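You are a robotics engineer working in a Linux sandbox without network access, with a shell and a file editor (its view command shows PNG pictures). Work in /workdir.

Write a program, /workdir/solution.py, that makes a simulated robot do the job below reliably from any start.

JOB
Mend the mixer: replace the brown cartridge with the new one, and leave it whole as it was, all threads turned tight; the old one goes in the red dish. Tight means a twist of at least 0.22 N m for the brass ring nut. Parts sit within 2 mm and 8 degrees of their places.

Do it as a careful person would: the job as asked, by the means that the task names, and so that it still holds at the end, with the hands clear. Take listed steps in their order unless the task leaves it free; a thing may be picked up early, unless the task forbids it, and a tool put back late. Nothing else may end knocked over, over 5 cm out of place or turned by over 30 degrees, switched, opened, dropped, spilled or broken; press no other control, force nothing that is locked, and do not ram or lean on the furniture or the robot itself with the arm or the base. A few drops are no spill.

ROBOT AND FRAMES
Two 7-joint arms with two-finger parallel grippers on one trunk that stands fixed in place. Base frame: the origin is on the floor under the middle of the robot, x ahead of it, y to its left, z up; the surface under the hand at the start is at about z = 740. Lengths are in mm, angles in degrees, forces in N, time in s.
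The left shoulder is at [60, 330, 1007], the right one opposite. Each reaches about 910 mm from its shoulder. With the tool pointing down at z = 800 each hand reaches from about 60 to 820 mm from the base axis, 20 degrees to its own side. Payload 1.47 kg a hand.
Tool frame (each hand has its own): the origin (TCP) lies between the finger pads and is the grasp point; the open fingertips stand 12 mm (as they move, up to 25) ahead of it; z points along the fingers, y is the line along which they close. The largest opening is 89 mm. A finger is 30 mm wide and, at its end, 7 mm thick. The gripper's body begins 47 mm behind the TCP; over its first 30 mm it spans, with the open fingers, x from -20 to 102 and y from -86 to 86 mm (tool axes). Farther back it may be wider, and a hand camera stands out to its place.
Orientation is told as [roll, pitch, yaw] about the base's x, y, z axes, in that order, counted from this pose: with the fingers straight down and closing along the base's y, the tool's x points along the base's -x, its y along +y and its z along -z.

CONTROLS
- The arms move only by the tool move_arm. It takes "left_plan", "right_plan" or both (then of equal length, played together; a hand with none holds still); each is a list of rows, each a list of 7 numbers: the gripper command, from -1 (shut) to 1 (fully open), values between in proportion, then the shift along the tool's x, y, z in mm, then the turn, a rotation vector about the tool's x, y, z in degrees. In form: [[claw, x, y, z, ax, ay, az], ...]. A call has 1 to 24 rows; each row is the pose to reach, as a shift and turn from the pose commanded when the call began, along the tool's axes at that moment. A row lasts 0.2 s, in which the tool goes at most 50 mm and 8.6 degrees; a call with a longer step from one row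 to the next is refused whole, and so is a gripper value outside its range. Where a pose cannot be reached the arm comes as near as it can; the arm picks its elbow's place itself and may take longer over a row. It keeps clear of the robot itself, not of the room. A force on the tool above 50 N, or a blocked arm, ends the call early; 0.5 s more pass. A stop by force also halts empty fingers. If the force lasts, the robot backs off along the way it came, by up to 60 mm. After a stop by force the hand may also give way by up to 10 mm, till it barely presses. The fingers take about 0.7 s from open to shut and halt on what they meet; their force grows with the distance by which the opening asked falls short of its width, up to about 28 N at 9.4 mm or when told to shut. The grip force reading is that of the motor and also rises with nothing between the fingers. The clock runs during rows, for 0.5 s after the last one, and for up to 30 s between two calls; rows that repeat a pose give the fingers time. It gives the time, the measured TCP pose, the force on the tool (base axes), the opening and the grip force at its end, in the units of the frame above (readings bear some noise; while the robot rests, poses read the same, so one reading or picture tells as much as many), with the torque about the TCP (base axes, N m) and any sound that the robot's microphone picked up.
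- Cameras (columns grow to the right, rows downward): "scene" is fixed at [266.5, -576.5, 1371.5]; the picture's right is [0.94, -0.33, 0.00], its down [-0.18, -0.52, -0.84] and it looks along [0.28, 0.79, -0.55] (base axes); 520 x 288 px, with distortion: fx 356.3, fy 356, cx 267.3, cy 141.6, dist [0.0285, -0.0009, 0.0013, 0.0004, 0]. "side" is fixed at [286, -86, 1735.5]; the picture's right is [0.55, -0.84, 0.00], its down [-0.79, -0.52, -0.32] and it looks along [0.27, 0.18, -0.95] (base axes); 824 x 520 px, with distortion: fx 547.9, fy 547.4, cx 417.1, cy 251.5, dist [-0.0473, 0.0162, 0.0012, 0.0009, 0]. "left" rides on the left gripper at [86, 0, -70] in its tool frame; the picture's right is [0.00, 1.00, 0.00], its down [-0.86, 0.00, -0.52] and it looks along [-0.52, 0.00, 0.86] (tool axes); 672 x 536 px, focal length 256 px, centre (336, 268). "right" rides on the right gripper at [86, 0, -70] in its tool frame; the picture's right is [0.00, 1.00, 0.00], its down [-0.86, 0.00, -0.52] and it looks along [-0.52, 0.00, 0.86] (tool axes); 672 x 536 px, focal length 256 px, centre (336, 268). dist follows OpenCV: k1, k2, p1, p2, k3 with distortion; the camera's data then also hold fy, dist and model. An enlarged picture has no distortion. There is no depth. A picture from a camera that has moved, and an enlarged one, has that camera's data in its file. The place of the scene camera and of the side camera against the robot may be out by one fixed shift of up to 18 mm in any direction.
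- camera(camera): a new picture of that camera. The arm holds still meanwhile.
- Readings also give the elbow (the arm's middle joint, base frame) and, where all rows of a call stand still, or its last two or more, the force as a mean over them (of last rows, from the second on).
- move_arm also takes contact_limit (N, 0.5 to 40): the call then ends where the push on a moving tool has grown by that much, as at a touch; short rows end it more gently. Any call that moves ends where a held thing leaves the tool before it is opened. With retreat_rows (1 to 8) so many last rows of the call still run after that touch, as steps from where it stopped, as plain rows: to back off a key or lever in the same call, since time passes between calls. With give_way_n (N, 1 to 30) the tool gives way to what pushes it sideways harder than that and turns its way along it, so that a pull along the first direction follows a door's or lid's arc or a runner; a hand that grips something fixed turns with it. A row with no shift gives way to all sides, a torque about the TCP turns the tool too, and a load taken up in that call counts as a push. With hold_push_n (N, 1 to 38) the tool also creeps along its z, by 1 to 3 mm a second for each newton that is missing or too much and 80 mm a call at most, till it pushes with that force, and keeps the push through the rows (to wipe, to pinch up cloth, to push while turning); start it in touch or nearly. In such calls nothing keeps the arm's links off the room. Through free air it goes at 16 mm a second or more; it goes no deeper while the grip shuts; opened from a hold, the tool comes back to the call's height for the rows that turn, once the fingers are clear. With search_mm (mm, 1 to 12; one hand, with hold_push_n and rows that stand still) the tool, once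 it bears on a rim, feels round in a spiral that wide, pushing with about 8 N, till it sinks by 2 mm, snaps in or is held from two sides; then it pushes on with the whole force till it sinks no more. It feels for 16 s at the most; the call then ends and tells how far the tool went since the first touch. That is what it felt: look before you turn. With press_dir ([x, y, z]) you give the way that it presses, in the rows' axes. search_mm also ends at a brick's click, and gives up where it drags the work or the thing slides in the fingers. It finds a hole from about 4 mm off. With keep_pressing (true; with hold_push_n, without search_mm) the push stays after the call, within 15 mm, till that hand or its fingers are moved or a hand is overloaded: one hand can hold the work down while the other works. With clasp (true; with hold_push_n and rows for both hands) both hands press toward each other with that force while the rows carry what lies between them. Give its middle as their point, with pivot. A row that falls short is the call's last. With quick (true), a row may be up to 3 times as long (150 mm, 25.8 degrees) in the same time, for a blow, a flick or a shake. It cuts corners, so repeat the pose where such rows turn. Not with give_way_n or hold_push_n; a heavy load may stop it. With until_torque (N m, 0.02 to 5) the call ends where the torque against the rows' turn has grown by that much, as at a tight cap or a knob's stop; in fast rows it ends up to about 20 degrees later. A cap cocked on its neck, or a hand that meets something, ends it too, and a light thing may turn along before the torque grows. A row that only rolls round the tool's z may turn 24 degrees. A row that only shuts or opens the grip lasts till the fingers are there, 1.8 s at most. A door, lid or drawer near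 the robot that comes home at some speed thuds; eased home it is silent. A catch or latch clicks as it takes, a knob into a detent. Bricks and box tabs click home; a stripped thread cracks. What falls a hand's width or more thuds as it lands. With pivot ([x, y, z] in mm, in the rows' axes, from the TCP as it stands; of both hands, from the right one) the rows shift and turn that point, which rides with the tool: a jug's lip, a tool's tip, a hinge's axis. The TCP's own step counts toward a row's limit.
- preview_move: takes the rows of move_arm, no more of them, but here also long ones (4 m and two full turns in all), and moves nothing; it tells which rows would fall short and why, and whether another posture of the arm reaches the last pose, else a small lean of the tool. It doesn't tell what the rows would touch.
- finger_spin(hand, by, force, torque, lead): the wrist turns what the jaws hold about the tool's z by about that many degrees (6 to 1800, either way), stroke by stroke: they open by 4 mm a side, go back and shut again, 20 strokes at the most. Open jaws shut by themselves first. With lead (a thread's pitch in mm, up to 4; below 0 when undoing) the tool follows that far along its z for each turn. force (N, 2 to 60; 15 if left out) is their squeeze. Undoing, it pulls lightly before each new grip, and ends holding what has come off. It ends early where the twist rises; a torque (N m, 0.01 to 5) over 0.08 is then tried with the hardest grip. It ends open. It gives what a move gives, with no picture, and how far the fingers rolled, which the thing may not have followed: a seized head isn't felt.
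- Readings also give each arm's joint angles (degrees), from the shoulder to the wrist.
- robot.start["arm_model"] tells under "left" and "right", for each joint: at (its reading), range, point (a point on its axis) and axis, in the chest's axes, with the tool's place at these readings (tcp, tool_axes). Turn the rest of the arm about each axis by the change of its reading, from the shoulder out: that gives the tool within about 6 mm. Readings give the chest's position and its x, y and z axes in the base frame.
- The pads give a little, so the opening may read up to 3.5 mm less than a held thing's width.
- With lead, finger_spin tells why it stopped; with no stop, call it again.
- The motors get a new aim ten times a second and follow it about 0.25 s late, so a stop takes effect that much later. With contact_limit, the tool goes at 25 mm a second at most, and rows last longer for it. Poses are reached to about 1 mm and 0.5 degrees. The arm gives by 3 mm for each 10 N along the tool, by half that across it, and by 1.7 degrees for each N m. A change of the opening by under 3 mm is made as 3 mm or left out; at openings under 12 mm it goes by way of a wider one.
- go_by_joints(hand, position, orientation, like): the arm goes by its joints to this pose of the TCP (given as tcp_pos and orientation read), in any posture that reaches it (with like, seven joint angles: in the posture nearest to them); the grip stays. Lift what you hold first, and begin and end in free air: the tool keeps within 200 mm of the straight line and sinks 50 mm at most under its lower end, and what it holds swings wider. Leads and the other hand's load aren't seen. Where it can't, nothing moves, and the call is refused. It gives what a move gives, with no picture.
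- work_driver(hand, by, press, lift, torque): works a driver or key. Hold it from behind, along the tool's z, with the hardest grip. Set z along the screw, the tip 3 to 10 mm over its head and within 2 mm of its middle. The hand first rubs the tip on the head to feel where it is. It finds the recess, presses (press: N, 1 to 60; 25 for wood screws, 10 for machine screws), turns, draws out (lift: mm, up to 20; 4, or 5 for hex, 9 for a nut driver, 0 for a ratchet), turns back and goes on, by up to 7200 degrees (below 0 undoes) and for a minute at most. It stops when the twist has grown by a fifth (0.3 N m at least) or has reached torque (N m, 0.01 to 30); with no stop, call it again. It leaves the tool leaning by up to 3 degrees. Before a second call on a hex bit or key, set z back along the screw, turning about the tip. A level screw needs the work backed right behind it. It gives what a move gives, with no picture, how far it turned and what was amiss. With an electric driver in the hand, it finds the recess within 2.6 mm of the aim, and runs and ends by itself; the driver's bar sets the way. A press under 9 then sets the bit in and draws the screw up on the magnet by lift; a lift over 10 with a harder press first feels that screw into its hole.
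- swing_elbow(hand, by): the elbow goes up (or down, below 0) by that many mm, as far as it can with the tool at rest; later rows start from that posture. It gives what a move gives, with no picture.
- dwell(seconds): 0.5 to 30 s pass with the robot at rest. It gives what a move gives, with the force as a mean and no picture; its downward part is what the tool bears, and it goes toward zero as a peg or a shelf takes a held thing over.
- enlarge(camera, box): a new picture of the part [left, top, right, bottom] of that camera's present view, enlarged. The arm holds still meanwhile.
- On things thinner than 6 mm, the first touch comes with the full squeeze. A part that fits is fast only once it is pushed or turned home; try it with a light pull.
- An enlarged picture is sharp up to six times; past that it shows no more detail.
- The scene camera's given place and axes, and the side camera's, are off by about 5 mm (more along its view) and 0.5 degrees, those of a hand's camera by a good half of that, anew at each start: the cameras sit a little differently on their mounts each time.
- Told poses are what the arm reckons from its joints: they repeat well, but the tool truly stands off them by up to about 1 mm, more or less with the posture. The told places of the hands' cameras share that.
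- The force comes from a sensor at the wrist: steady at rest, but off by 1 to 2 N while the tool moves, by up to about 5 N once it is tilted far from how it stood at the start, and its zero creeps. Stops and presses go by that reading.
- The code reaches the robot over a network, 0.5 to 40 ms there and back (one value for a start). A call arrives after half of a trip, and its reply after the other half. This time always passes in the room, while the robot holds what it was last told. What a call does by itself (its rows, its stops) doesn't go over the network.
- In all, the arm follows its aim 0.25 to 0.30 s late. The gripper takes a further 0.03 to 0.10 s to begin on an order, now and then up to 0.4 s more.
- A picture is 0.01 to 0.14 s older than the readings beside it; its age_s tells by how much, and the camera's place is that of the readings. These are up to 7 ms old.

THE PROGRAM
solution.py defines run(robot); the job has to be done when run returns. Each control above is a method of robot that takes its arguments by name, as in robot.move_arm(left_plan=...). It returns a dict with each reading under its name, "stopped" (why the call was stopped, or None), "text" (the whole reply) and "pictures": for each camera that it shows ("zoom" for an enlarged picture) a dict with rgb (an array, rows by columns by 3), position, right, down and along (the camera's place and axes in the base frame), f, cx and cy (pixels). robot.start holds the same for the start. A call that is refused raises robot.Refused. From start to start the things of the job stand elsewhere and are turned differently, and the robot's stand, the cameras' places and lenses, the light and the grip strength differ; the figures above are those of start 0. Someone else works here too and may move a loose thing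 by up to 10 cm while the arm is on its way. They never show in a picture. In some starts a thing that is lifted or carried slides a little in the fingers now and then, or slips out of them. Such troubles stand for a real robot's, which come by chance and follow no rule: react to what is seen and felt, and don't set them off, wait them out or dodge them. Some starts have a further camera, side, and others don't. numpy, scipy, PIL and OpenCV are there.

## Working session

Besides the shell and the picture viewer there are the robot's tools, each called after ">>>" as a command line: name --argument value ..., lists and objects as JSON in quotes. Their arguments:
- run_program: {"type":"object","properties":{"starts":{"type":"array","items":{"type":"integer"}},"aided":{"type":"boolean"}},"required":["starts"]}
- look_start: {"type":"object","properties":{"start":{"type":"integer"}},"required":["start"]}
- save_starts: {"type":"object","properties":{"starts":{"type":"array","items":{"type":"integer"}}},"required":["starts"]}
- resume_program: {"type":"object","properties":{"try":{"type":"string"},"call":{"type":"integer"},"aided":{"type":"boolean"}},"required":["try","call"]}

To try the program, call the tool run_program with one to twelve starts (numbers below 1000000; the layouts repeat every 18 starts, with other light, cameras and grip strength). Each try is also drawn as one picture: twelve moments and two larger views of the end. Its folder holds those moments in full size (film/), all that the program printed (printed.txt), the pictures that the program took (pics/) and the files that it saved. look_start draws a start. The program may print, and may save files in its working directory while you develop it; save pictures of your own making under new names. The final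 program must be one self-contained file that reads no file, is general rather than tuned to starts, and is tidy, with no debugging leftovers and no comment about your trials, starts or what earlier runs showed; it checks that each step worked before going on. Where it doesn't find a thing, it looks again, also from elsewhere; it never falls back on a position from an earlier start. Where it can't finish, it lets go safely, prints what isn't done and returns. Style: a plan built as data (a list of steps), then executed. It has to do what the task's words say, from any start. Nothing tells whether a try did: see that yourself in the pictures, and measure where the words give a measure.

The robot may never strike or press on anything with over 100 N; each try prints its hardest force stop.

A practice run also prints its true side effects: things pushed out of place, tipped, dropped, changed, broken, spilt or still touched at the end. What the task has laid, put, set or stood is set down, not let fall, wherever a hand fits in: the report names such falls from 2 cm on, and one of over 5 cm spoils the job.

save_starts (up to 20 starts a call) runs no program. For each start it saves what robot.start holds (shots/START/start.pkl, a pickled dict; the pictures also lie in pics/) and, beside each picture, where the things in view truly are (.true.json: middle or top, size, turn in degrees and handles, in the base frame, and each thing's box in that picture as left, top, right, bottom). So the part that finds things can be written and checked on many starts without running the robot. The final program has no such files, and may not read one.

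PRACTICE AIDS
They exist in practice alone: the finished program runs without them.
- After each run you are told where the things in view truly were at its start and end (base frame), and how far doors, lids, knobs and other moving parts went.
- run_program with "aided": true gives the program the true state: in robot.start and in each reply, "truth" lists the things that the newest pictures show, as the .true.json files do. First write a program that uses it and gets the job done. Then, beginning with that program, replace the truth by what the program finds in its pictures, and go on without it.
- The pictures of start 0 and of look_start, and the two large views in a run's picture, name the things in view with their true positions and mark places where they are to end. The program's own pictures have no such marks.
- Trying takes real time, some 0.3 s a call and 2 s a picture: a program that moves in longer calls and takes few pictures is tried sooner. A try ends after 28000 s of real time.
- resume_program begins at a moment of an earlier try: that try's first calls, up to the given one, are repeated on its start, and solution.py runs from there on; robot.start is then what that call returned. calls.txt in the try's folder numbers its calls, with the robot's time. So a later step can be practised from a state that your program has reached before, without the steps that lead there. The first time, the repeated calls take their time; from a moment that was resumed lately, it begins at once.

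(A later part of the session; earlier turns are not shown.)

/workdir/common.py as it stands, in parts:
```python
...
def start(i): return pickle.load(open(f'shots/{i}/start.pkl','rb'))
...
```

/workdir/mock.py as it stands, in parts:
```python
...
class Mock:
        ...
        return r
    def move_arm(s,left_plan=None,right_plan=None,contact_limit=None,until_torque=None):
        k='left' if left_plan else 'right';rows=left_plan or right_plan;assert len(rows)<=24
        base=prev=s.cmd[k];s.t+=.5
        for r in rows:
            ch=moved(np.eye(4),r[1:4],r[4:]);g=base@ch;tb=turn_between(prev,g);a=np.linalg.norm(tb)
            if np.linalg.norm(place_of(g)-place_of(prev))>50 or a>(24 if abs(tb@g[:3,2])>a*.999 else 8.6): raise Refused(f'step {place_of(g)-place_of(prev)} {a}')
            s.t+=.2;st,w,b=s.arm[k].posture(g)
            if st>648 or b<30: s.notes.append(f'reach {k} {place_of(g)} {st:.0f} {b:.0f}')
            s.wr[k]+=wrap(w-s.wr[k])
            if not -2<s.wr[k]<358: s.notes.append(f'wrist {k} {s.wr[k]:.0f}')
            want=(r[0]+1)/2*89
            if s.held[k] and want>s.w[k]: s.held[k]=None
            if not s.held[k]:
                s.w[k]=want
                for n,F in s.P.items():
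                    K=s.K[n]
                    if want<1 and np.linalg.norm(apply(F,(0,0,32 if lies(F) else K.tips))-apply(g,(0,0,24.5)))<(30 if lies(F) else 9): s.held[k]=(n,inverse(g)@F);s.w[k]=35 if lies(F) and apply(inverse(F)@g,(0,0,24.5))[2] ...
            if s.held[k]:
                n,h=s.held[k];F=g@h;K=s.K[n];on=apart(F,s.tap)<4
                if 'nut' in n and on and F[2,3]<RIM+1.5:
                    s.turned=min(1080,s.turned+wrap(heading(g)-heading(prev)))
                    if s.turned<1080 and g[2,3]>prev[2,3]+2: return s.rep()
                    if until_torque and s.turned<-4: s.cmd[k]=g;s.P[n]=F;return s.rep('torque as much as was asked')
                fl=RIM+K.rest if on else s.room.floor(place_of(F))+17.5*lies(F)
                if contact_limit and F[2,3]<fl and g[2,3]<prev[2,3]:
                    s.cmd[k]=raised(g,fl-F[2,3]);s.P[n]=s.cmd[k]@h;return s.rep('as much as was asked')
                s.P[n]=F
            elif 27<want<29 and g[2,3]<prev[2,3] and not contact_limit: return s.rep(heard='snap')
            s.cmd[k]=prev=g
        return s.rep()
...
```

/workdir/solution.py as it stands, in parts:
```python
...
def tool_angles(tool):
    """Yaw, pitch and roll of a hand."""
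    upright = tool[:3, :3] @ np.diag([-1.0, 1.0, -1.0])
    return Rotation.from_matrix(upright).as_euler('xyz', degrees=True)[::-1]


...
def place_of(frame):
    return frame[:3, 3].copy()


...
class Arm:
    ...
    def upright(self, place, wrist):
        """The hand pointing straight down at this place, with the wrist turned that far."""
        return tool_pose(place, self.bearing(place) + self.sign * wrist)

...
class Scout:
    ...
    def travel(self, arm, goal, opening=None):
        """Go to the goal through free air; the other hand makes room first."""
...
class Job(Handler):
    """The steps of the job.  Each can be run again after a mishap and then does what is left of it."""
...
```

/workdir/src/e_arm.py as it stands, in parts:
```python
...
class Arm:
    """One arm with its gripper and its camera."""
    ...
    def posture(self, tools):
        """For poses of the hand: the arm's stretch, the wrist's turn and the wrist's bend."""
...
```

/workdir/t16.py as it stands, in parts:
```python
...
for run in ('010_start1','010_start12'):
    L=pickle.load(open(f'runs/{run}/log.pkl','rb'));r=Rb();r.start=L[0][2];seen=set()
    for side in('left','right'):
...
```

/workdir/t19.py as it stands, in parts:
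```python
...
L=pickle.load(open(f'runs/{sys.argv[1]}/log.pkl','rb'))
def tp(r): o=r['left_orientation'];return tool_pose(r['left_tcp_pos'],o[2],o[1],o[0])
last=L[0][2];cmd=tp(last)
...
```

```bash
cd /workdir && sed -n '/screw the ring nut tight/,$p' runs/012_start0/trace.txt | sed -n '/screw the ring nut tight/,$p' | grep -v "find_flat\|locate(\|= inspect" | sed 's/pop//g' | cut -c1-175 | tail -n +20
```

```text
 166  275.9   insert(left)
 168  283.9     travel(left, T[577.8, 89.9, 942.5, -179.7, 1.4, -0.1]) -> None at T[577.6, 89.8, 942.4, 180.0, 1.2, -0.4] w 38.1 F [-0.2, -0.5, -0.7] tw 0.00 
 169  283.9     find_in_hand(P[576.4, 90.0, 908.9, 179.7, 0.4]) -> (0.77, P[577.3, 90.0, 909.5, 179.8, 1.6])
 169  283.9     look_in_hand(left) -> True hold T[-1.2, 0.0, 32.9, 0.2, -0.4, -0.1]
 171  285.4     settle(left, T[577.9, 89.9, 941.9, -179.8, -0.4, -0.1], 1.20) -> None at T[577.9, 89.4, 941.1, -179.5, -0.1, 0.2] w 38.1 F [-0.3, -0.7, -0.6] tw 0.00 
 172  287.6     touch(left, T[577.9, 89.9, 910.9, -179.8, -0.4, -0.1], 5, 4) -> False at T[577.9, 89.4, 910.5, -179.5, -0.1, 0.1] w 38.1 F [-0.3, -0.6, -0.5] tw 0.00 
 176  290.7     settle(left, T[577.9, 89.9, 910.9, -179.8, -0.4, -0.1], 0.50) -> None at T[577.4, 90.6, 910.5, -179.5, -0.3, -0.5] w 38.1 F [-0.3, -0.6, -0.5] tw 0.01 
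 177  293.7     touch(left, T[577.9, 89.9, 875.4, -179.8, -0.4, -0.1], 3, 2.50) -> True at T[577.0, 89.8, 885.3, -179.6, -0.3, -0.4] w 38.1 F [-0.6, -0.8, 0.2] tw -0.03 
 177  293.7     lower(left, T[577.9, 89.9, 886.4, -179.8, -0.4, -0.1], 2.20) -> -1.07 at T[577.0, 89.8, 885.3, -179.6, -0.3, -0.4] w 38.1 F [-0.6, -0.8, 0.2] tw -0.03 
 177  293.7     release(left, P[576.7, 90.0, 853.5, 180.0, 0.0])
 178  294.9       grip(left, 60.60) -> None at T[577.6, 90.9, 885.2, -179.6, -0.3, -0.4] w 60.9 F [-0.4, -0.5, 0.1] tw 0.00 
 179  296.0   inspect_tap()
 181  303.6     travel(left, T[576.7, 90.0, 940.0, 0.1, 0.0, 0.0], 89.00) -> None at T[576.8, 89.9, 940.2, 0.0, 0.2, 0.0] w 88.9 F [-0.3, -0.5, -0.1] tw 0.00 
 183  303.6     find_on_tap(ring nut, P[577.5, 89.4, 857.0, 180.0, 0.0]) -> (0.80, P[578.2, 90.1, 852.7, -179.5, 0.0])
 186  315.2   travel(left, T[578.2, 90.1, 939.5, -59.5, 0.0, 0.0], 60.60) -> None at T[578.2, 89.6, 939.0, -59.5, -0.2, -0.2] w 60.9 F [-0.3, -0.3, -0.2] tw 0.01 
 187  318.2   touch(left, T[578.2, 90.1, 884.2, -59.5, 0.0, 0.0], 5, 5) -> False at T[578.5, 89.6, 883.8, -59.3, -0.1, -0.2] w 60.9 F [-0.4, -0.5, 0.1] tw 0.00 
 188  319.4   grip(left, 52.60) -> None at T[578.4, 89.7, 884.0, -59.3, -0.1, -0.2] w 52.8 F [-0.1, -0.4, 0.1] tw 0.00 
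 190  320.9   settle(left, T[578.2, 90.1, 884.2, -59.5, 0.0, 0.0]) -> None at T[578.4, 89.7, 884.1, -59.3, -0.1, -0.2] w 52.8 F [-0.4, -0.4, 0.1] tw -0.01 
 191  322.6   grip(left, 0) -> None at T[578.2, 89.6, 884.2, -59.3, -0.1, -0.2] w 38.1 F [-0.7, -0.1, 0.0] tw 0.01 
 191  322.6   regrip_nut(ring nut, 330) -> -0.01 at T[578.2, 89.6, 884.2, -59.3, -0.1, -0.2] w 38.1 F [-0.7, -0.1, 0.0] tw 0.01 
 192  328.0   turn_nut(ring nut, -105, 4.50) -> None at T[577.2, 89.7, 883.8, -164.6, -0.2, -0.1] w 38.1 F [-3.3, -0.9, 1.1] tw 0.02 
 193  333.3   turn_nut(ring nut, -105, 4.50) -> None at T[578.0, 90.5, 883.2, 90.7, -0.1, 0.0] w 38.1 F [-3.5, -0.5, 0.3] tw 0.03 
 194  338.1   turn_nut(ring nut, -90.41, 4.50) -> None at T[578.5, 90.1, 882.8, 0.3, 0.0, 0.0] w 38.1 F [0.2, -0.5, -0.1] tw 0.04 
 195  339.3   grip(left, 52.60) -> None at T[578.5, 90.1, 882.8, 0.3, 0.0, 0.0] w 52.5 F [-0.1, -0.3, -0.1] tw 0.00 
 199  345.4   settle(left, T[578.2, 90.1, 884.0, -59.9, 0.0, 0.0]) -> None at T[578.1, 89.6, 884.3, -59.9, -0.3, -0.1] w 52.8 F [-0.3, -0.3, 0.0] tw 0.00 
 200  346.5   grip(left, 0) -> None at T[578.0, 89.5, 884.4, -59.9, -0.3, -0.2] w 38.1 F [0.0, -0.3, 0.1] tw 0.00 
 200  346.5   regrip_nut(ring nut, 330) -> 0.00 at T[578.0, 89.5, 884.4, -59.9, -0.3, -0.2] w 38.1 F [0.0, -0.3, 0.1] tw 0.00 
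 201  351.9   turn_nut(ring nut, -105, 4.50) -> None at T[577.6, 89.9, 883.9, -164.8, -0.3, 0.0] w 38.1 F [-3.1, -0.7, 1.0] tw 0.03 
 202  357.3   turn_nut(ring nut, -105, 4.50) -> None at T[577.8, 90.5, 883.4, 90.1, -0.1, 0.1] w 38.1 F [-1.5, -1.1, 0.0] tw 0.04 
 203  362.0   turn_nut(ring nut, -90.01, 4.50) -> None at T[578.2, 90.0, 883.0, 0.3, -0.1, 0.1] w 38.1 F [0.3, 0.0, 0.0] tw 0.01 
 204  363.2   grip(left, 52.60) -> None at T[578.2, 90.0, 883.1, 0.3, -0.1, 0.1] w 52.5 F [-0.3, -0.4, 0.0] tw 0.00 
 208  368.9   settle(left, T[578.2, 90.1, 884.0, -59.7, 0.0, 0.0]) -> None at T[578.4, 89.8, 884.0, -59.8, 0.0, -0.4] w 52.5 F [-0.5, -0.2, 0.1] tw -0.01 
 209  370.3   grip(left, 0) -> None at T[578.2, 89.5, 884.1, -59.8, 0.2, -0.3] w 38.1 F [0.2, -0.2, 0.2] tw 0.03 
 209  370.3   regrip_nut(ring nut, 330) -> -0.01 at T[578.2, 89.5, 884.1, -59.8, 0.2, -0.3] w 38.1 F [0.2, -0.2, 0.2] tw 0.03 
 210  375.7   turn_nut(ring nut, -105, 4.50) -> None at T[577.6, 89.8, 883.6, -164.8, -0.2, -0.2] w 38.1 F [-3.2, 0.4, 1.3] tw 0.04 
 211  381.1   turn_nut(ring nut, -105, 4.50) -> None at T[578.0, 90.2, 883.5, 90.4, -0.1, -0.2] w 38.1 F [-0.5, -0.5, -0.1] tw 0.02 
 212  385.8   turn_nut(ring nut, -90.21, 4.50) -> None at T[578.5, 90.0, 883.1, 0.3, 0.0, -0.1] w 38.1 F [-0.2, 0.0, 0.1] tw 0.03 
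 213  387.0   grip(left, 52.60) -> None at T[578.5, 89.9, 883.1, 0.1, 0.0, -0.2] w 52.5 F [-0.5, -0.6, 0.0] tw -0.01 
 217  392.6   settle(left, T[578.2, 90.1, 884.0, -59.6, 0.0, 0.0]) -> None at T[578.2, 89.5, 884.3, -59.5, -0.1, -0.2] w 52.5 F [-0.3, -0.3, -0.1] tw 0.00 
 218  394.0   grip(left, 0) -> None at T[578.3, 89.5, 884.4, -59.4, -0.1, -0.1] w 38.5 F [0.5, 0.5, -0.1] tw 0.03 
 218  394.0   regrip_nut(ring nut, 330) -> 0.00 at T[578.3, 89.5, 884.4, -59.4, -0.1, -0.1] w 38.5 F [0.5, 0.5, -0.1] tw 0.03 
 219  399.4   turn_nut(ring nut, -105, 4.50) -> None at T[577.8, 89.7, 883.9, -164.6, 0.1, -0.1] w 38.5 F [-0.4, -0.7, 0.2] tw 0.01 
 220  403.7   STOP stopped in row 20 (left hand): the torque grew by the amount asked; the commanded pose is now the measured one
 220  403.7   turn_nut(ring nut, -105, 4.50) -> stopped in row 20 (left hand): the torque grew by the amount at T[578.0, 90.3, 883.5, 117.6, 0.0, -0.1] w 38.5 F [-1.2, 0.4, 0.
 221  404.7   turn_nut(ring nut, -1.50, 1.50) -> None at T[578.0, 90.3, 883.5, 116.4, 0.0, 0.0] w 38.5 F [-0.5, -0.8, 0.3] tw 0.02 
 222  405.6   turn_nut(ring nut, -1.50, 1.50) -> None at T[578.0, 90.3, 883.5, 115.1, 0.0, 0.0] w 38.5 F [-0.6, -0.1, 0.1] tw 0.12 
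 223  406.6   turn_nut(ring nut, -1.50, 1.50) -> None at T[578.1, 90.3, 883.4, 113.6, 0.0, -0.1] w 38.5 F [-0.9, 0.6, 1.1] tw 0.21 
 224  407.6   turn_nut(ring nut, -1.50, 1.50) -> None at T[578.1, 90.4, 883.4, 112.0, 0.0, 0.0] w 38.5 F [-1.7, 0.3, -0.2] tw 0.08 
 225  408.5   turn_nut(ring nut, -1.50, 1.50) -> None at T[578.1, 90.4, 883.4, 110.6, 0.0, 0.0] w 38.5 F [1.3, -0.8, -0.1] tw 0.31 
 226  409.5   turn_nut(ring nut, -1.50, 1.50) -> None at T[578.2, 90.5, 883.4, 109.4, 0.0, -0.1] w 38.1 F [-0.6, 0.2, 0.9] tw 0.32 
 227  410.5   turn_nut(ring nut, -1.50, 1.50) -> None at T[578.2, 90.5, 883.4, 107.9, 0.0, 0.0] w 38.1 F [-1.9, -0.3, 0.3] tw 0.26 
 228  411.4   turn_nut(ring nut, -1.50, 1.50) -> None at T[578.2, 90.6, 883.4, 106.3, 0.0, -0.1] w 38.5 F [-0.4, 0.1, 0.5] tw 0.43 
 229  412.8   grip(left, 60.60) -> None at T[578.1, 90.3, 883.4, 105.7, 0.0, -0.1] w 60.9 F [-0.4, -0.2, -0.1] tw 0.00 
 230  414.0   inspect_tap()
 231  418.6     travel(left, T[578.2, 90.1, 940.0, 0.1, 0.0, 0.0], 89.00) -> None at T[578.3, 90.0, 939.9, 0.0, -0.1, 0.0] w 88.5 F [-0.4, -0.1, 0.1] tw -0.01 
 233  418.6     find_on_tap(ring nut, P[578.3, 89.4, 857.0, 179.5, 0.0]) -> (0.78, P[578.8, 89.9, 848.1, 166.1, 0.0])
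 233  418.6 carry_out(snap the dome on)
 233  418.6   inspect_tap()
 234  420.6     travel(left, T[578.8, 89.9, 940.0, 0.2, 0.0, 0.0], 89.00) -> None at T[578.3, 90.1, 939.8, 0.1, -0.1, 0.0] w 88.5 F [-0.5, 0.0, 0.2] tw 0.00 
 236  420.6     find_on_tap(ring nut, P[578.3, 89.4, 857.0, 179.6, 0.0]) -> (0.79, P[578.8, 90.0, 848.0, 166.3, 0.0])
 236  420.6   choose(dome, list1) -> Move(6 left hold T[0.0, 0.0, 28.4, -165.0, -0.0, 0.0] -> P[578.8, 90.0, 858.0, 179.6, 0.0])
 236  420.6   pick(dome, Move(6 left hold T[0.0, 0.0, 28.4, -165.0, -0.0, 0.0] -> P[578.8, 90.0, 858.0, 179.6, 0.0]))
 237  426.3     travel(left, T[506.6, 339.9, 806.2, 95.0, 0.0, 0.0], 69.20) -> None at T[506.7, 339.8, 805.7, 95.0, 0.1, -0.1] w 69.6 F [-0.4, -0.4, 0.4] tw 0.00 
 238  426.3     find_part(dome, P[506.6, 339.9, 748.8, -100.0, 0.0]) -> (0.87, P[507.2, 340.0, 748.7, -100.0, 0.0])
 238  426.3     settle(left, T[507.2, 340.0, 806.1, 95.0, 0.0, 0.0], 1.20) -> None at T[506.7, 339.8, 805.7, 95.0, 0.1, -0.1] w 69.6 F [-0.4, -0.4, 0.4] tw 0.00 
 239  428.2     touch(left, T[507.2, 340.0, 777.1, 95.0, 0.0, 0.0], 5, 5) -> False at T[506.7, 339.7, 777.1, 95.0, 0.1, -0.1] w 69.6 F [-0.6, -0.2, 0.1] tw 0.01 
 240  428.2     find_part(dome, P[507.2, 340.0, 748.7, -100.0, 0.0]) -> (0.86, P[507.1, 339.8, 748.7, -100.0, 0.1])
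 240  428.2     settle(left, T[507.1, 339.8, 777.1, 95.0, 0.0, 0.0]) -> None at T[506.7, 339.7, 777.1, 95.0, 0.1, -0.1] w 69.6 F [-0.6, -0.2, 0.1] tw 0.01 
 241  429.6     grip(left, 0) -> None at T[506.7, 339.7, 777.3, 95.0, 0.1, -0.2] w 48.6 F [-0.4, -0.1, 0.1] tw 0.00 
 241  429.6     lift(left, dome, 35.00)
 242  432.0       touch(left, T[507.2, 340.0, 812.1, 95.0, 0.0, 0.0], 16, 4) -> False at T[506.4, 339.7, 812.5, 95.0, 0.1, -0.2] w 48.6 F [-0.6, 0.0, -0.3] tw 0.00 
 243  432.0       find_in_hand(P[506.8, 339.8, 783.9, -100.0, 0.1]) -> (0.77, P[506.6, 339.9, 783.9, -100.0, 0.1])
 243  432.0       look_in_hand(left) -> True hold T[0.2, -0.1, 28.6, -165.0, 0.1, -0.1]
 243  432.0     = lift -> True
 243  432.0   = pick -> True
 243  432.0   insert(left)
 244  437.4     travel(left, T[578.6, 90.1, 937.6, 14.6, 0.1, -0.1]) -> None at T[578.5, 90.3, 937.1, 14.8, 0.4, -0.3] w 48.6 F [-0.3, -0.1, -0.2] tw 0.00 
 245  437.4     find_in_hand(P[578.5, 90.1, 908.5, 179.8, 0.3]) -> (0.72, P[578.8, 90.2, 908.3, 179.8, 0.1])
 245  437.4     look_in_hand(left) -> True hold T[0.3, -0.1, 28.8, -165.0, 0.4, -0.2]
 246  437.4     settle(left, T[578.5, 90.0, 937.8, 14.6, 0.4, -0.2], 1.20) -> None at T[578.5, 90.3, 937.1, 14.8, 0.4, -0.3] w 48.6 F [-0.3, -0.1, -0.2] tw 0.00 
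 247  440.3     touch(left, T[578.5, 90.0, 904.8, 14.6, 0.4, -0.2], 5, 4) -> False at T[578.6, 89.8, 904.8, 14.8, 0.4, -0.3] w 48.6 F [-0.4, -0.2, -0.1] tw 0.01 
 248  441.1     settle(left, T[578.5, 90.0, 904.8, 14.6, 0.4, -0.2], 0.50) -> None at T[578.6, 89.9, 904.7, 14.8, 0.4, -0.3] w 48.6 F [-0.3, -0.1, -0.2] tw 0.00 
 249  443.6     touch(left, T[578.5, 90.0, 875.8, 14.6, 0.4, -0.2], 3, 2.50) -> True at T[578.6, 89.9, 886.8, 14.8, 0.3, -0.3] w 48.6 F [-0.5, 0.0, 0.6] tw 0.01 
 249  443.6     lower(left, T[578.5, 90.0, 886.8, 14.6, 0.4, -0.2], 2.20) -> 0.03 at T[578.6, 89.9, 886.8, 14.8, 0.3, -0.3] w 48.6 F [-0.5, 0.0, 0.6] tw 0.01 
 249  443.6     release(left, P[578.8, 90.0, 858.0, 179.6, 0.0])
 250  444.8       grip(left, 69.20) -> None at T[578.6, 89.9, 886.8, 14.8, 0.3, -0.3] w 68.9 F [-0.3, 0.0, 0.1] tw 0.01 
 251  445.9   inspect_tap()
 252  448.1     travel(left, T[578.8, 90.0, 940.0, 0.2, 0.0, 0.0], 89.00) -> None at T[578.3, 89.8, 939.6, -0.1, 0.1, 0.0] w 88.9 F [-0.4, 0.0, 0.0] tw -0.01 
 254  448.1     find_on_tap(dome, P[578.5, 89.5, 857.0, 179.6, 0.0]) -> (0.82, P[578.8, 89.8, 858.0, 179.6, 0.0])
 255  450.0   grip(left, 28.00) -> None at T[578.4, 89.9, 939.7, -0.1, 0.1, 0.0] w 27.6 F [-0.5, -0.2, 0.1] tw 0.00 
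 257  454.7   touch(left, T[579.2, 89.9, 898.2, 0.2, 0.0, 0.0], 3, 2.50) -> True at T[579.3, 89.7, 903.6, -0.1, 0.1, 0.0] w 27.6 F [-0.7, 0.1, 0.9] tw 0.00 
 263  459.3   HEARD snap
 264  461.2   inspect_tap()
 265  463.2     travel(left, T[578.8, 89.8, 940.0, 0.1, 0.0, 0.0], 89.00) -> None at T[578.5, 90.2, 939.7, 0.4, 0.1, -0.0] w 88.9 F [-0.6, -0.1, -0.1] tw -0.01 snap
 267  463.2     find_on_tap(dome, P[578.5, 89.4, 857.0, 179.6, 0.0]) -> (0.80, P[578.4, 90.0, 857.0, 179.6, 0.0])
 267  463.2 carry_out(snap the lever on)
 267  463.2   inspect_tap()
 268  464.9     travel(left, T[578.4, 90.0, 940.0, 0.1, 0.0, 0.0], 89.00) -> None at T[578.5, 90.2, 939.7, 0.4, 0.1, -0.0] w 88.9 F [-0.6, 0.0, -0.1] tw -0.01 snap
 270  464.9     find_on_tap(dome, P[578.5, 89.4, 857.0, 179.6, 0.0]) -> (0.81, P[578.4, 89.9, 857.0, 179.6, 0.0])
 270  464.9   choose(lever, list1) -> Move(2 left hold T[0.0, 0.0, 28.2, -165.0, -0.0, 0.0] -> P[578.4, 89.9, 879.0, 178.8, 0.0])
 270  464.9   pick(lever, Move(2 left hold T[0.0, 0.0, 28.2, -165.0, -0.0, 0.0] -> P[578.4, 89.9, 879.0, 178.8, 0.0]))
 271  468.7     travel(left, T[581.3, 263.2, 812.6, 31.3, 0.0, 0.0], 66.80) -> None at T[580.3, 263.9, 812.1, 31.3, 0.1, 0.0] w 66.8 F [-0.3, 0.1, 0.4] tw 0.00 snap
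 272  468.7     find_part(lever, P[581.3, 263.2, 748.9, -163.7, 0.0]) -> (0.80, P[581.7, 263.4, 748.9, -164.1, 0.0])
 274  470.7     settle(left, T[581.7, 263.4, 812.6, 30.9, 0.0, 0.0], 1.20) -> None at T[581.5, 263.4, 812.2, 30.8, 0.0, -0.1] w 66.8 F [-0.2, -0.2, -0.1] tw 0.00 snap
 275  472.9     touch(left, T[581.7, 263.4, 777.1, 30.9, 0.0, 0.0], 5, 5) -> False at T[580.6, 263.5, 776.6, 30.8, 0.1, -0.1] w 66.8 F [-0.4, 0.1, 0.0] tw 0.00 snap
 276  472.9     find_part(lever, P[581.7, 263.4, 748.9, -164.1, 0.0]) -> (0.80, P[581.9, 263.1, 749.1, -164.0, 0.0])
 277  474.1     settle(left, T[581.9, 263.1, 777.3, 31.0, 0.0, 0.0]) -> None at T[582.2, 263.0, 777.5, 31.3, -0.4, 0.3] w 66.8 F [-0.6, 0.0, -0.1] tw -0.01 snap
 278  475.5     grip(left, 0) -> None at T[582.2, 263.1, 777.6, 31.3, -0.3, 0.3] w 44.8 F [-0.1, 0.1, 0.3] tw -0.01 snap
 278  475.5     lift(left, lever, 35.00)
 279  477.9       touch(left, T[581.9, 263.1, 812.3, 31.0, 0.0, 0.0], 16, 4) -> False at T[582.1, 263.4, 812.3, 31.3, -0.4, 0.3] w 44.8 F [-0.4, 0.0, -1.1] tw -0.02 snap
 280  477.9       find_in_hand(P[581.8, 263.5, 783.8, -164.0, 0.1]) -> (0.80, P[582.8, 263.8, 783.1, -165.0, 1.1])
 280  477.9       look_in_hand(left) -> True hold T[0.2, 0.2, 29.2, -163.7, 0.7, 0.6]
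 280  477.9     = lift -> True
 280  477.9   = pick -> True
 280  477.9   insert(left)
 281  482.5     travel(left, T[578.2, 89.7, 938.2, 15.1, 0.7, 0.6]) -> None at T[578.8, 88.9, 937.2, 15.4, 0.3, 0.8] w 44.8 F [-0.5, -0.1, -1.4] tw 0.00 snap
 282  482.5     find_in_hand(P[579.1, 89.3, 908.0, 179.1, 0.4]) -> (0.75, P[578.5, 89.1, 908.4, 179.3, 0.4])
 282  482.5     look_in_hand(left) -> True hold T[-0.2, 0.0, 28.8, -163.9, 0.1, 0.5]
 284  484.3     settle(left, T[578.6, 89.9, 937.8, 14.9, 0.1, 0.5], 1.20) -> None at T[579.0, 89.6, 937.8, 14.9, 0.3, 0.8] w 44.8 F [-0.4, -0.2, -1.0] tw -0.01 
 285  485.7     touch(left, T[578.6, 89.9, 921.8, 14.9, 0.1, 0.5], 5, 4) -> False at T[578.7, 89.8, 921.1, 14.9, 0.3, 0.8] w 44.8 F [-0.7, -0.1, -0.8] tw 0.00 
 287  487.2     settle(left, T[578.6, 89.9, 921.8, 14.9, 0.1, 0.5], 0.50) -> None at T[578.8, 89.6, 922.1, 14.9, 0.2, 0.1] w 44.8 F [-0.3, 0.0, -1.0] tw 0.00 
 288  489.2     touch(left, T[578.6, 89.9, 896.8, 14.9, 0.1, 0.5], 3, 2.50) -> True at T[578.8, 90.4, 907.9, 14.9, 0.1, 0.1] w 44.8 F [-0.2, 1.1, 0.6] tw 0.00 
 288  489.2     lower(left, T[578.6, 89.9, 907.8, 14.9, 0.1, 0.5], 2.20) -> 0.06 at T[578.8, 90.4, 907.9, 14.9, 0.1, 0.1] w 44.8 F [-0.2, 1.1, 0.6] tw 0.00 
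 288  489.2     release(left, P[578.4, 89.9, 879.0, 178.8, 0.0])
 289  490.4       grip(left, 66.80) -> None at T[578.7, 89.8, 908.2, 14.9, 0.1, 0.1] w 66.8 F [-0.5, 0.2, 0.2] tw 0.00 
 290  491.4   inspect_tap()
 291  493.6     travel(left, T[578.4, 89.9, 940.0, 0.1, 0.0, 0.0], 89.00) -> None at T[578.4, 90.0, 939.7, 0.4, 0.2, 0.2] w 88.9 F [-0.6, 0.1, 0.1] tw 0.00 
 293  493.6     find_on_tap(lever, P[578.4, 89.7, 857.0, 179.6, 0.0]) -> (0.71, P[578.9, 90.4, 879.1, 179.7, 0.0])
 294  495.4   grip(left, 28.00) -> None at T[578.4, 90.1, 939.8, 0.4, 0.2, 0.1] w 27.6 F [-0.6, 0.1, 0.0] tw 0.00 
 296  497.8   touch(left, T[578.9, 90.2, 925.2, 0.1, 0.0, 0.0], 3, 2.50) -> True at T[578.4, 89.8, 930.6, 0.4, 0.2, 0.1] w 27.6 F [-0.8, 0.2, 1.3] tw 0.00 
 302  502.4   HEARD snap
 303  503.6   inspect_tap()
 304  505.8     travel(left, T[578.9, 90.4, 940.0, 0.2, 0.0, 0.0], 89.00) -> None at T[578.9, 91.0, 939.9, -0.1, 0.0, 0.1] w 88.5 F [-0.5, 0.2, 0.2] tw 0.00 snap
 306  505.8     find_on_tap(lever, P[578.4, 89.2, 857.0, 179.7, 0.0]) -> (0.72, P[578.4, 90.0, 878.0, 179.9, 0.0])
 306  505.8 carry_out(see that the old cartridge is in the dish)
 307  509.2   travel(left, T[523.4, -124.1, 959.0, -14.4, 0.0, 0.0], 89.00) -> None at T[523.0, -123.6, 958.6, -14.4, 0.1, 0.1] w 88.5 F [-0.5, 0.1, 0.0] tw -0.01 snap
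 308  509.2   find_dish(P[556.4, 89.5, 749.0, 180.0, 0.0]) -> (0.82, P[523.5, -121.8, 749.0, -0.1, 0.0])
 309  509.2   find_part(old cartridge, P[526.6, -123.8, 752.9, 149.2, 0.2]) -> (0.70, P[526.7, -124.4, 752.9, 149.5, 0.2])
 309  509.2 carry_out(take the hands away)
 310  514.6   travel(left, T[330.1, 330.1, 1096.9, 30.0, 0.0, 0.0], 89.00) -> None at T[331.0, 331.9, 1096.4, 29.7, -0.2, 0.0] w 88.5 F [-0.6, 0.1, 0.2] tw 0.00 snap
 311  515.4   travel(right, T[330.1, -329.9, 1096.9, -30.0, 0.0, 0.0], 89.00) -> None at T[330.3, -330.0, 1097.2, -30.0, 0.1, 0.1] w 88.9 F [-0.9, 0.4, 0.2] tw -0.01 
```

```bash
cd /workdir && cat > t21.py <<'E'
exec(open('mock.py').read().split("M=None")[0])
run=sys.argv[1];a,b=int(sys.argv[2]),int(sys.argv[3])
L=pickle.load(open(f'runs/{run}/log.pkl','rb'))
class R: start=L[0][2]
A=Arm(R,'left')
if a==0: print([(j['range']) for j in L[0][2]['arm_model']['left']['joints']] if 'joints' in L[0][2]['arm_model']['left'] else L[0][2]['arm_model']['left'])
for i,(n,kw,r) in enumerate(L):
    if a<=i<=b and 'left_plan' in kw:
        A.reading=r;print(i,len(kw['left_plan']),r['t'],np.array(r['left_tcp_pos']),np.array(r['left_orientation']),'J',np.array(r['left_joint angles']),'E',np.round(r['left_elbow']),'model',np.round(A.posture(A.tool)),round(A.wrist))
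        if '-t' in sys.argv: print('    ',r['text'][:400].replace('\n',' | '))
E
python t21.py 012_start4 0 28; python t21.py 012_start4 16 17 -t;python t21.py 012_start8 14 51
```

```text
{'at': [84.84, -47.97, -41.29, 113.77, -30.48, 103.89, -133.87], 'range': [[-175.0, 175.0], [-116.0, 118.0], [-175.0, 175.0], [-3.0, 181.0], [-175.0, 175.0], [-95.0, 178.0], [-175.0, 175.0]], 'point': [[60.0, 330.0, 0.0], [60.0, 330.0, 0.0], [40.4, 546.8, 196.2], [77.3, 523.6, 225.5], [323.9, 321.7, 372.9], [323.9, 321.7, 372.9], [376.6, 266.8, 276.0]], 'axis': [[0.0, 0.0, -1.0], [0.9959, 0.09, 0.0], [0.0669, -0.7398, -0.6695], [0.7086, 0.5076, -0.4901], [-0.6698, 0.7024, -0.2409], [0.7232, 0.6906, 0.0026], [-0.0025, -0.0011, 1.0]], 'slides': [False, False, False, False, False, False, False], 'tcp': [377.0, 267.0, 126.2], 'tool_axes': [[-1.0, 0.0034, -0.0025], [0.0034, 1.0, 0.0011], [0.0025, 0.0011, -1.0]]}
2 18 10.3 [680.3 138.1 959.2] [-0.1  0.  12.8] J [ 161.8  -63.4  -97.9   60.5  -63.    96.5 -125.2] E [ 328.  363. 1132.] model [607.  30.  90.] 51
4 6 12.9 [677.3 137.6 941. ] [-0.1  0.   7.6] J [ 159.8  -64.6  -97.5   64.5  -63.9   94.5 -128.8] E [ 329.  374. 1127.] model [598.  25.  87.] 47
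6 16 18.3 [679.4 138.9 940.6] [ 0.1  0.  97.7] J [ 161.2  -60.  -105.6   64.1  -56.4   90.6  -41. ] E [ 323.  366. 1141.] model [600. 115.  87.] 135
8 14 23.6 [676.7 138.1 940.8] [   0.1   -0.1 -172.4] J [ 162.5  -54.4 -114.4   66.1  -47.8   85.9   46.7] E [ 314.  360. 1160.] model [598. 205.  87.] 223
10 16 29.4 [677.2 137.9 940.6] [ -0.1  -0.1 -82.2] J [ 167.   -48.3 -127.    66.8  -37.    81.3  132.8] E [ 303.  343. 1178.] model [598. 295.  87.] 309
12 17 35.0 [616.1 177.8 980. ] [   0.     0.3 -170.2] J [ 144.2  -42.3 -105.7   86.3  -41.1   82.1   49.8] E [ 258.  411. 1214.] model [546. 205.  83.] 226
14 16 40.4 [616.2 177.7 980.6] [  0.1   0.2 100. ] J [142.2 -53.3 -93.7  84.6 -53.   90.2 -34.4] E [ 279.  434. 1179.] model [547. 115.  84.] 142
16 20 45.8 [667.2   7.6 980. ] [-4.8 -5.8 10.1] J [ 175.2  -66.4  -92.5   55.6  -71.9   94.1 -118.2] E [ 333.  300. 1122.] model [616.  38.  85.] 58
17 2 46.6 [668.9   6.6 976. ] [-4.8 -5.8  8.7] J [ 175.5  -66.9  -92.7   55.2  -72.    93.8 -119.8] E [ 334.  299. 1120.] model [616.  36.  85.] 56
18 1 47.3 [669.3   4.3 972.2] [-4.7 -6.5  7.7] J [ 175.1  -67.1  -92.9   56.3  -72.5   93.  -120.2] E [ 334.  301. 1119.] model [614.  36.  84.] 56
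19 1 48.1 [669.8   3.1 970.1] [-4.7 -6.5  6.7] J [ 175.3  -67.3  -92.9   56.1  -72.6   92.8 -121.2] E [ 335.  300. 1117.] model [615.  35.  83.] 55
20 6 48.9 [669.8   3.2 970.4] [-4.7 -6.5  6.3] J [ 175.3  -67.3  -92.8   56.1  -72.6   92.8 -121.7] E [ 335.  300. 1118.] model [615.  34.  83.] 54
21 1 49.6 [670.5   1.8 967.9] [-4.7 -6.5  5.8] J [ 175.5  -67.6  -92.9   55.9  -72.7   92.6 -122.2] E [ 335.  299. 1116.] model [615.  34.  83.] 54
22 1 50.4 [670.8   0.6 966.9] [-4.7 -6.5  5.2] J [ 175.6  -69.8  -89.1   55.6  -76.6   94.5 -122.3] E [ 338.  299. 1109.] model [616.  33.  83.] 54
23 1 51.1 [670.3  -0.5 965.1] [-4.8 -6.7  4.5] J [ 175.3  -69.9  -89.1   56.4  -76.7   94.1 -122.7] E [ 338.  300. 1108.] model [614.  32.  83.] 53
24 21 52.0 [670.   -0.4 968.8] [-4.8 -6.7  4.5] J [ 175.7  -69.6  -89.    55.7  -76.6   94.4 -122.9] E [ 338.  298. 1110.] model [615.  32.  83.] 53
25 17 55.9 [ 329.7  330.9 1095.8] [-0.2 -0.5 30.1] J [ 93.2 -75.3 -36.3 124.9 -41.8 119.3 -91. ] E [ 106.  600. 1122.] model [386.  30. 102.] 85
26 1 56.7 [ 330.7  329.9 1097.1] [ 0.   0.3 30.1] J [ 93.6 -74.7 -36.9 124.  -41.4 119.5 -91.1] E [ 108.  599. 1125.] model [390.  30. 103.] 85
27 1 57.4 [ 329.1  329.2 1097.1] [ 0.3 -0.2 29.6] J [ 93.6 -74.6 -36.5 124.3 -41.4 119.7 -91.3] E [ 108.  599. 1125.] model [388.  30. 103.] 85
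16 20 45.8 [667.2   7.6 980. ] [-4.8 -5.8 10.1] J [ 175.2  -66.4  -92.5   55.6  -71.9   94.1 -118.2] E [ 333.  300. 1122.] model [616.  38.  85.] 58
     t: 45.8 | left_tcp_pos: [667.2, 7.6, 980.0] | left_orientation: [-4.8, -5.8, 10.1] | left_ft_force: [0.7, -0.5, -0.7] | left_ft_torque: [0.06, 0.09, 0.01] | left_width: 88.8 | left_grip_force: 0.0 | left_joint angles: [175.2, -66.4, -92.5, 55.6, -71.9, 94.1, -118.2] | left_elbow: [333.1, 299.8, 1122.1] | left hand out of reach, approached as far as the arm can: row 16 (row 16: joint 1 at its end (1 is at the should
17 2 46.6 [668.9   6.6 976. ] [-4.8 -5.8  8.7] J [ 175.5  -66.9  -92.7   55.2  -72.    93.8 -119.8] E [ 334.  299. 1120.] model [616.  36.  85.] 56
     t: 46.6 | left_tcp_pos: [668.9, 6.6, 976.0] | left_orientation: [-4.8, -5.8, 8.7] | left_ft_force: [0.6, -0.1, -0.2] | left_ft_torque: [0.02, 0.09, 0.01] | left_width: 88.8 | left_grip_force: 0.0 | left_joint angles: [175.5, -66.9, -92.7, 55.2, -72.0, 93.8, -119.8] | left_elbow: [334.0, 299.0, 1119.8] | left hand out of reach, approached as far as the arm can: row 1 (row 1: joint 1 at its end (1 is at the shoulder)
14 16 40.4 [466.8 230.  980. ] [  0.2   0.1 101.2] J [ 93.4 -33.4 -67.5 123.7 -31.9  73.3 -38.8] E [ 117.  471. 1263.] model [408. 115.  77.] 137
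16 18 46.2 [545.4  30.  959.2] [ 0.   0.  -1.6] J [ 157.   -49.9  -98.1   89.4  -49.5   84.2 -120.4] E [ 291.  372. 1190.] model [533.  30.  80.] 56
18 1 47.5 [545.4  29.9 959.4] [ 0.   0.  -1.7] J [ 157.   -49.8  -98.1   89.4  -49.5   84.2 -120.4] E [ 291.  372. 1190.] model [533.  30.  80.] 56
23 11 57.7 [620.1  -1.8 959.3] [-0.1 -0.2  2.4] J [ 175.2  -66.9  -92.    59.9  -69.    99.5 -121. ] E [ 334.  300. 1120.] model [607.  33.  90.] 55
24 5 59.3 [626.1  -1.4 942. ] [-0.2 -0.2  2.9] J [ 175.1  -71.   -88.4   60.1  -74.2  100.5 -120.1] E [ 340.  301. 1104.] model [606.  33.  88.] 56
25 5 60.9 [631.2  -2.8 924. ] [-0.2 -0.2  3.4] J [ 175.3  -72.4  -89.4   60.2  -75.    98.9 -119.8] E [ 342.  301. 1096.] model [606.  34.  86.] 56
26 4 61.6 [634.   -4.5 911.4] [-0.1 -0.2  3.4] J [ 175.5  -73.4  -90.2   60.2  -75.5   97.8 -119.9] E [ 344.  300. 1091.] model [606.  34.  85.] 56
27 8 68.9 [634.3  -3.9 912. ] [-0.2 -0.2  3.4] J [ 175.5  -73.3  -90.1   60.1  -75.5   97.9 -119.9] E [ 344.  300. 1091.] model [606.  34.  85.] 56
28 4 69.7 [636.7  -4.6 904.7] [-0.6 -0.1  3.9] J [ 175.3  -74.1  -90.4   60.3  -75.6   96.9 -119.6] E [ 345.  301. 1087.] model [606.  34.  84.] 56
29 3 70.4 [638.6  -4.8 897.9] [-0.6 -0.1  3.9] J [ 175.3  -74.6  -90.8   60.2  -75.9   96.4 -119.8] E [ 346.  301. 1084.] model [606.  34.  83.] 56
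30 3 71.2 [641.1  -4.3 892. ] [-0.7 -0.1  4.4] J [ 175.4  -76.5  -88.8   60.   -78.6   97.2 -119.2] E [ 348.  300. 1077.] model [607.  34.  83.] 57
31 7 77.5 [640.9  -4.2 891.9] [-0.6 -0.1  4.4] J [ 175.4  -76.5  -88.8   60.   -78.5   97.2 -119.2] E [ 348.  300. 1077.] model [607.  34.  83.] 57
32 3 78.3 [642.5  -4.4 886.7] [-0.6 -0.4  4.4] J [ 175.3  -76.8  -89.1   60.4  -79.    96.5 -119.1] E [ 348.  301. 1075.] model [606.  34.  82.] 57
33 3 79.0 [643.7  -4.5 882.3] [-0.7 -0.5  4.4] J [ 175.2  -77.2  -89.4   60.5  -79.2   96.  -119.1] E [ 349.  301. 1073.] model [605.  34.  81.] 57
34 3 79.8 [644.5  -5.  878.6] [-0.7 -0.5  4.4] J [ 175.3  -77.4  -89.6   60.4  -79.3   95.7 -119.2] E [ 349.  301. 1071.] model [606.  34.  81.] 57
35 7 85.7 [644.5  -4.8 878.4] [-0.7 -0.5  4.4] J [ 175.3  -77.5  -89.6   60.4  -79.3   95.7 -119.2] E [ 349.  301. 1071.] model [605.  34.  81.] 57
36 2 86.5 [644.8  -5.4 874.7] [-0.7 -0.5  4.4] J [ 175.3  -77.7  -89.8   60.5  -79.5   95.4 -119.2] E [ 350.  301. 1069.] model [605.  34.  81.] 57
37 2 87.2 [645.8  -5.4 871.5] [-0.7 -0.4  4.9] J [ 175.4  -78.   -90.    60.3  -79.6   95.1 -118.8] E [ 350.  301. 1068.] model [606.  34.  80.] 57
38 2 88.0 [646.8  -5.5 868.7] [-0.7 -0.4  4.9] J [ 175.5  -78.2  -90.2   60.1  -79.7   94.9 -118.9] E [ 350.  300. 1067.] model [606.  34.  80.] 57
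39 7 94.0 [646.8  -5.5 868.9] [-0.7 -0.5  4.9] J [ 175.5  -78.2  -90.2   60.1  -79.7   94.9 -118.9] E [ 350.  300. 1067.] model [606.  34.  80.] 57
40 2 94.8 [646.9  -5.3 865.5] [-0.6 -0.5  4.9] J [ 175.4  -78.4  -90.3   60.4  -79.8   94.6 -118.8] E [ 350.  301. 1065.] model [606.  35.  80.] 57
41 2 95.5 [648.1  -5.2 862.8] [-0.6 -0.5  4.9] J [ 175.6  -78.6  -90.5   60.1  -80.    94.4 -119. ] E [ 351.  300. 1064.] model [606.  34.  80.] 57
42 2 96.3 [648.5  -5.5 860.1] [-0.7 -0.5  4.9] J [ 175.6  -78.9  -90.7   60.2  -80.1   94.1 -119. ] E [ 351.  300. 1063.] model [606.  34.  79.] 57
43 7 102.4 [648.6  -5.3 860.2] [-0.7 -0.5  4.9] J [ 175.5  -78.9  -90.7   60.2  -80.1   94.1 -119. ] E [ 351.  300. 1063.] model [606.  34.  79.] 57
44 2 103.2 [649.6  -5.5 858. ] [-0.7 -0.5  4.9] J [ 175.7  -79.   -90.8   59.8  -80.2   94.  -119.2] E [ 351.  299. 1062.] model [607.  34.  79.] 57
45 2 103.9 [649.6  -5.5 856.1] [-0.7 -0.5  4.9] J [ 175.7  -79.2  -90.9   60.   -80.3   93.8 -119.1] E [ 351.  299. 1061.] model [606.  34.  79.] 57
46 2 104.7 [650.6  -5.8 854. ] [-0.7 -0.5  4.9] J [ 175.8  -79.4  -91.1   59.7  -80.4   93.6 -119.3] E [ 351.  299. 1060.] model [607.  34.  79.] 57
47 24 106.0 [651.4  -3.6 865.8] [-1.3 -0.8  5.4] J [ 175.   -79.9  -88.1   60.3  -82.2   95.1 -118.6] E [ 352.  303. 1060.] model [606.  34.  79.] 57
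48 18 110.4 [ 329.7  328.6 1099. ] [ 0.2  0.2 30.1] J [100.9 -79.  -35.4 122.7 -43.6 125.  -85.3] E [ 142.  599. 1105.] model [391.  30. 103.] 91
49 1 111.1 [ 330.3  330.6 1096.6] [ 0.  -0.1 30.1] J [100.5 -79.7 -35.3 123.4 -44.  124.9 -85.6] E [ 141.  600. 1101.] model [388.  30. 103.] 90
50 1 111.9 [ 330.1  329.5 1097.7] [ 0.  -0.1 30. ] J [100.6 -79.5 -35.3 123.2 -43.9 124.8 -85.5] E [ 141.  600. 1103.] model [389.  30. 103.] 90
```

```bash
cd /workdir && python t21.py 012_start0 1 140 | awk 'NR%8==1' | cut -c1-170; python - <<'E'
import pickle
for s in (0,4,8,17,5,9):
    S=pickle.load(open(f'shots/{s}/start.pkl','rb'));print(s,S['left_joint angles'],S['right_joint angles'],S['left_tcp_pos'],S['right_tcp_pos'])
print(S['arm_model']['right'])
E
cat src/[a-h]*_*.py > solution.py; cat >> solution.py <<'E'

def run(robot):
    j = Job(robot)
    def show(tag, arm):
        r = arm.reading
        print(tag, r['t'], np.round(place_of(arm.tool)).tolist(), np.round(r[arm.side + '_joint angles']).tolist(), np.round(r[arm.side + '_elbow']).tolist(), np.round(arm.posture(arm.tool)).tolist(), round(arm.wrist), 'SHORT' * ('out of reach' in r['text']))
    def go(arm, place, wrist):
        try: j.travel(arm, arm.upright(place, wrist))
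        except Trouble as e: print(e)
        show('go', arm)
    for arm in (j.right, j.left):
        g = arm.upright(arm.shoulder + (400, 0, 40), 30)
        arm.reading = robot.go_by_joints(hand=arm.side, position=place_of(g).tolist(), orientation=tool_angles(g)[::-1].tolist(), like=[0, 10, 0, 100, 0, 70, -146])
        arm.aim = arm.tool; show('joints', arm)
        if arm is j.right: go(arm, place_of(arm.rest), 30)
    for p, w in (((527,190,940),25),((527,190,940),205),((527,190,940),335),((527,190,940),25),((430,340,830),100),((527,190,1000),25),((660,-18,900),30),((580,-220,900),30),((580,-220,900),300),((450,400,830),200),((677,140,940),330),((677,140,940),25),((330,330,1097),30),((660,-18,900),30),((330,330,1097),30)):
        go(j.left, p, w)
    go(j.right,(600,50,950),30);go(j.right,(330,-330,1097),30);go(j.right,(600,50,950),200)
E
```

```text
2 13 9.4 [578.   90.1 958.4] [0. 0. 5.] J [  30.5   20.    -6.7   92.6    2.5   67.6 -151.8] E [ 192.  260. 1264.] model [533.  30.  80.] 24
18 1 45.9 [596.9 -69.8 959. ] [-0.3  0.  -6.6] J [  44.2   45.3  -14.8   53.7   10.9   82.  -154.6] E [ 244.  170. 1177.] model [625.  30.  94.] 21
32 19 69.3 [582.4 263.6 777.3] [ 0.1  0.7 30.5] J [  31.5   29.7  -25.8  114.    19.7   41.2 -155.9] E [ 231.  252. 1238.] model [454.  37.  52.] 20
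44 22 90.9 [506.5 339.7 811.9] [ 0.2  0.4 95. ] J [ 36.4  12.9 -37.7 132.6  13.5  38.  -96.3] E [ 165.  293. 1283.] model [375.  93.  50.] 80
56 2 110.7 [577.6  90.2 882.3] [ 0.1  0.  30. ] J [  46.    25.9  -24.8   99.4   12.4   57.5 -133.2] E [ 194.  222. 1250.] model [510.  55.  69.] 43
64 2 123.0 [577.4  89.7 885.3] [  0.   -0.2 -60.1] J [ 77.8  47.8 -71.   96.6  47.8  71.4 115.7] E [ 157.  117. 1191.] model [509. 325.  69.] 292
72 10 136.9 [577.8  89.  885.2] [ -0.1  -0.2 -60. ] J [ 77.7  48.  -71.   96.4  47.9  71.6 115.8] E [ 157.  117. 1191.] model [510. 325.  69.] 292
80 1 145.9 [578.   90.1 883.5] [-0.4  0.1  0. ] J [  40.7   24.9  -18.7   99.4    9.7   57.2 -161.6] E [ 199.  233. 1252.] model [510.  25.  69.] 14
88 7 158.8 [577.4  89.9 885. ] [  0.2  -0.2 160. ] J [ 64.2  32.6 -48.   98.2  27.3  61.8 -12.6] E [ 177.  178. 1235.] model [511. 185.  70.] 163
96 1 171.3 [577.8  90.2 888.3] [ -0.3  -0.5 -59.8] J [ 77.7  47.4 -71.   96.5  47.7  71.7 115.8] E [ 157.  119. 1193.] model [510. 325.  70.] 292
107 15 197.3 [579.6  89.7 940.5] [ 0.  -0.1  0.3] J [  40.4   21.7  -18.5   94.3    7.4   65.1 -159.7] E [ 188.  243. 1261.] model [528.  25.  77.] 16
120 19 219.5 [ 526.1 -123.7  818.9] [  0.2   0.4 -15.1] J [  51.5   45.2  -10.6   76.5    8.8   59.5 -155.6] E [ 220.  145. 1177.] model [579.  29.  72.] 20
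135 1 237.8 [554.3 -13.4 814.9] [ 0.2 -0.2 84.2] J [ 55.2  38.  -25.2  93.1  18.9  53.4 -72.5] E [ 203.  164. 1209.] model [530. 119.  64.] 104
0 [30.9, -20.9, -9.9, 118.8, -3.5, 81.8, -157.8] [61.5, -24.1, -22.5, 113.4, -8.9, 89.0, -139.0] [412.6, 209.9, 1080.4] [366.1, -139.4, 1118.3]
4 [84.8, -48.0, -41.3, 113.8, -30.5, 103.9, -133.9] [55.7, -17.8, -17.0, 104.3, -5.1, 92.8, -140.6] [377.2, 267.0, 1133.2] [374.3, -116.5, 1147.9]
8 [48.7, -37.4, -27.5, 128.2, -16.3, 86.2, -152.7] [38.0, -5.9, 4.3, 107.9, 0.5, 78.1, -137.8] [370.6, 277.4, 1072.4] [390.7, -26.5, 1061.5]
17 [68.6, -33.3, -27.6, 116.7, -14.6, 93.3, -135.9] [55.6, -18.2, -16.8, 105.9, -5.2, 91.6, -140.6] [347.9, 178.0, 1125.8] [373.6, -116.1, 1141.1]
5 [52.2, -29.3, -17.1, 117.7, -8.2, 90.5, -142.8] [81.1, -30.3, -46.5, 117.3, -21.6, 84.9, -139.2] [350.7, 174.7, 1120.2] [419.1, -196.1, 1073.4]
9 [93.7, -40.5, -52.9, 118.6, -31.1, 88.9, -130.7] [90.9, -29.7, -53.9, 105.3, -23.6, 93.0, -140.4] [417.0, 201.4, 1063.2] [443.3, -207.3, 1118.8]
{'at': [90.94, -29.67, -53.94, 105.27, -23.61, 92.98, -140.43], 'range': [[-175.0, 175.0], [-116.0, 118.0], [-175.0, 175.0], [-3.0, 181.0], [-175.0, 175.0], [-95.0, 178.0], [-175.0, 175.0]], 'point': [[60.0, -330.0, 0.0], [60.0, -330.0, 0.0], [62.4, -475.0, 254.6], [104.4, -447.5, 269.9], [384.9, -255.7, 358.7], [384.9, -255.7, 358.7], [443.4, -207.3, 261.7]], 'axis': [[0.0, 0.0, 1.0], [-0.9999, -0.0165, 0.0], [0.0081, -0.4949, 0.8689], [-0.6001, 0.6926, 0.4001], [0.7695, 0.6365, 0.0522], [-0.6374, 0.7705, 0.0001], [0.0001, 0.0002, -1.0]], 'slides': [False, False, False, False, False, False, False], 'tcp': [443.5, -207.2, 111.9], 'tool_axes': [[-1.0, -0.0005, -0.0001], [-0.0005, 1.0, 0.0002], [0.0001, 0.0002, -1.0]]}
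```

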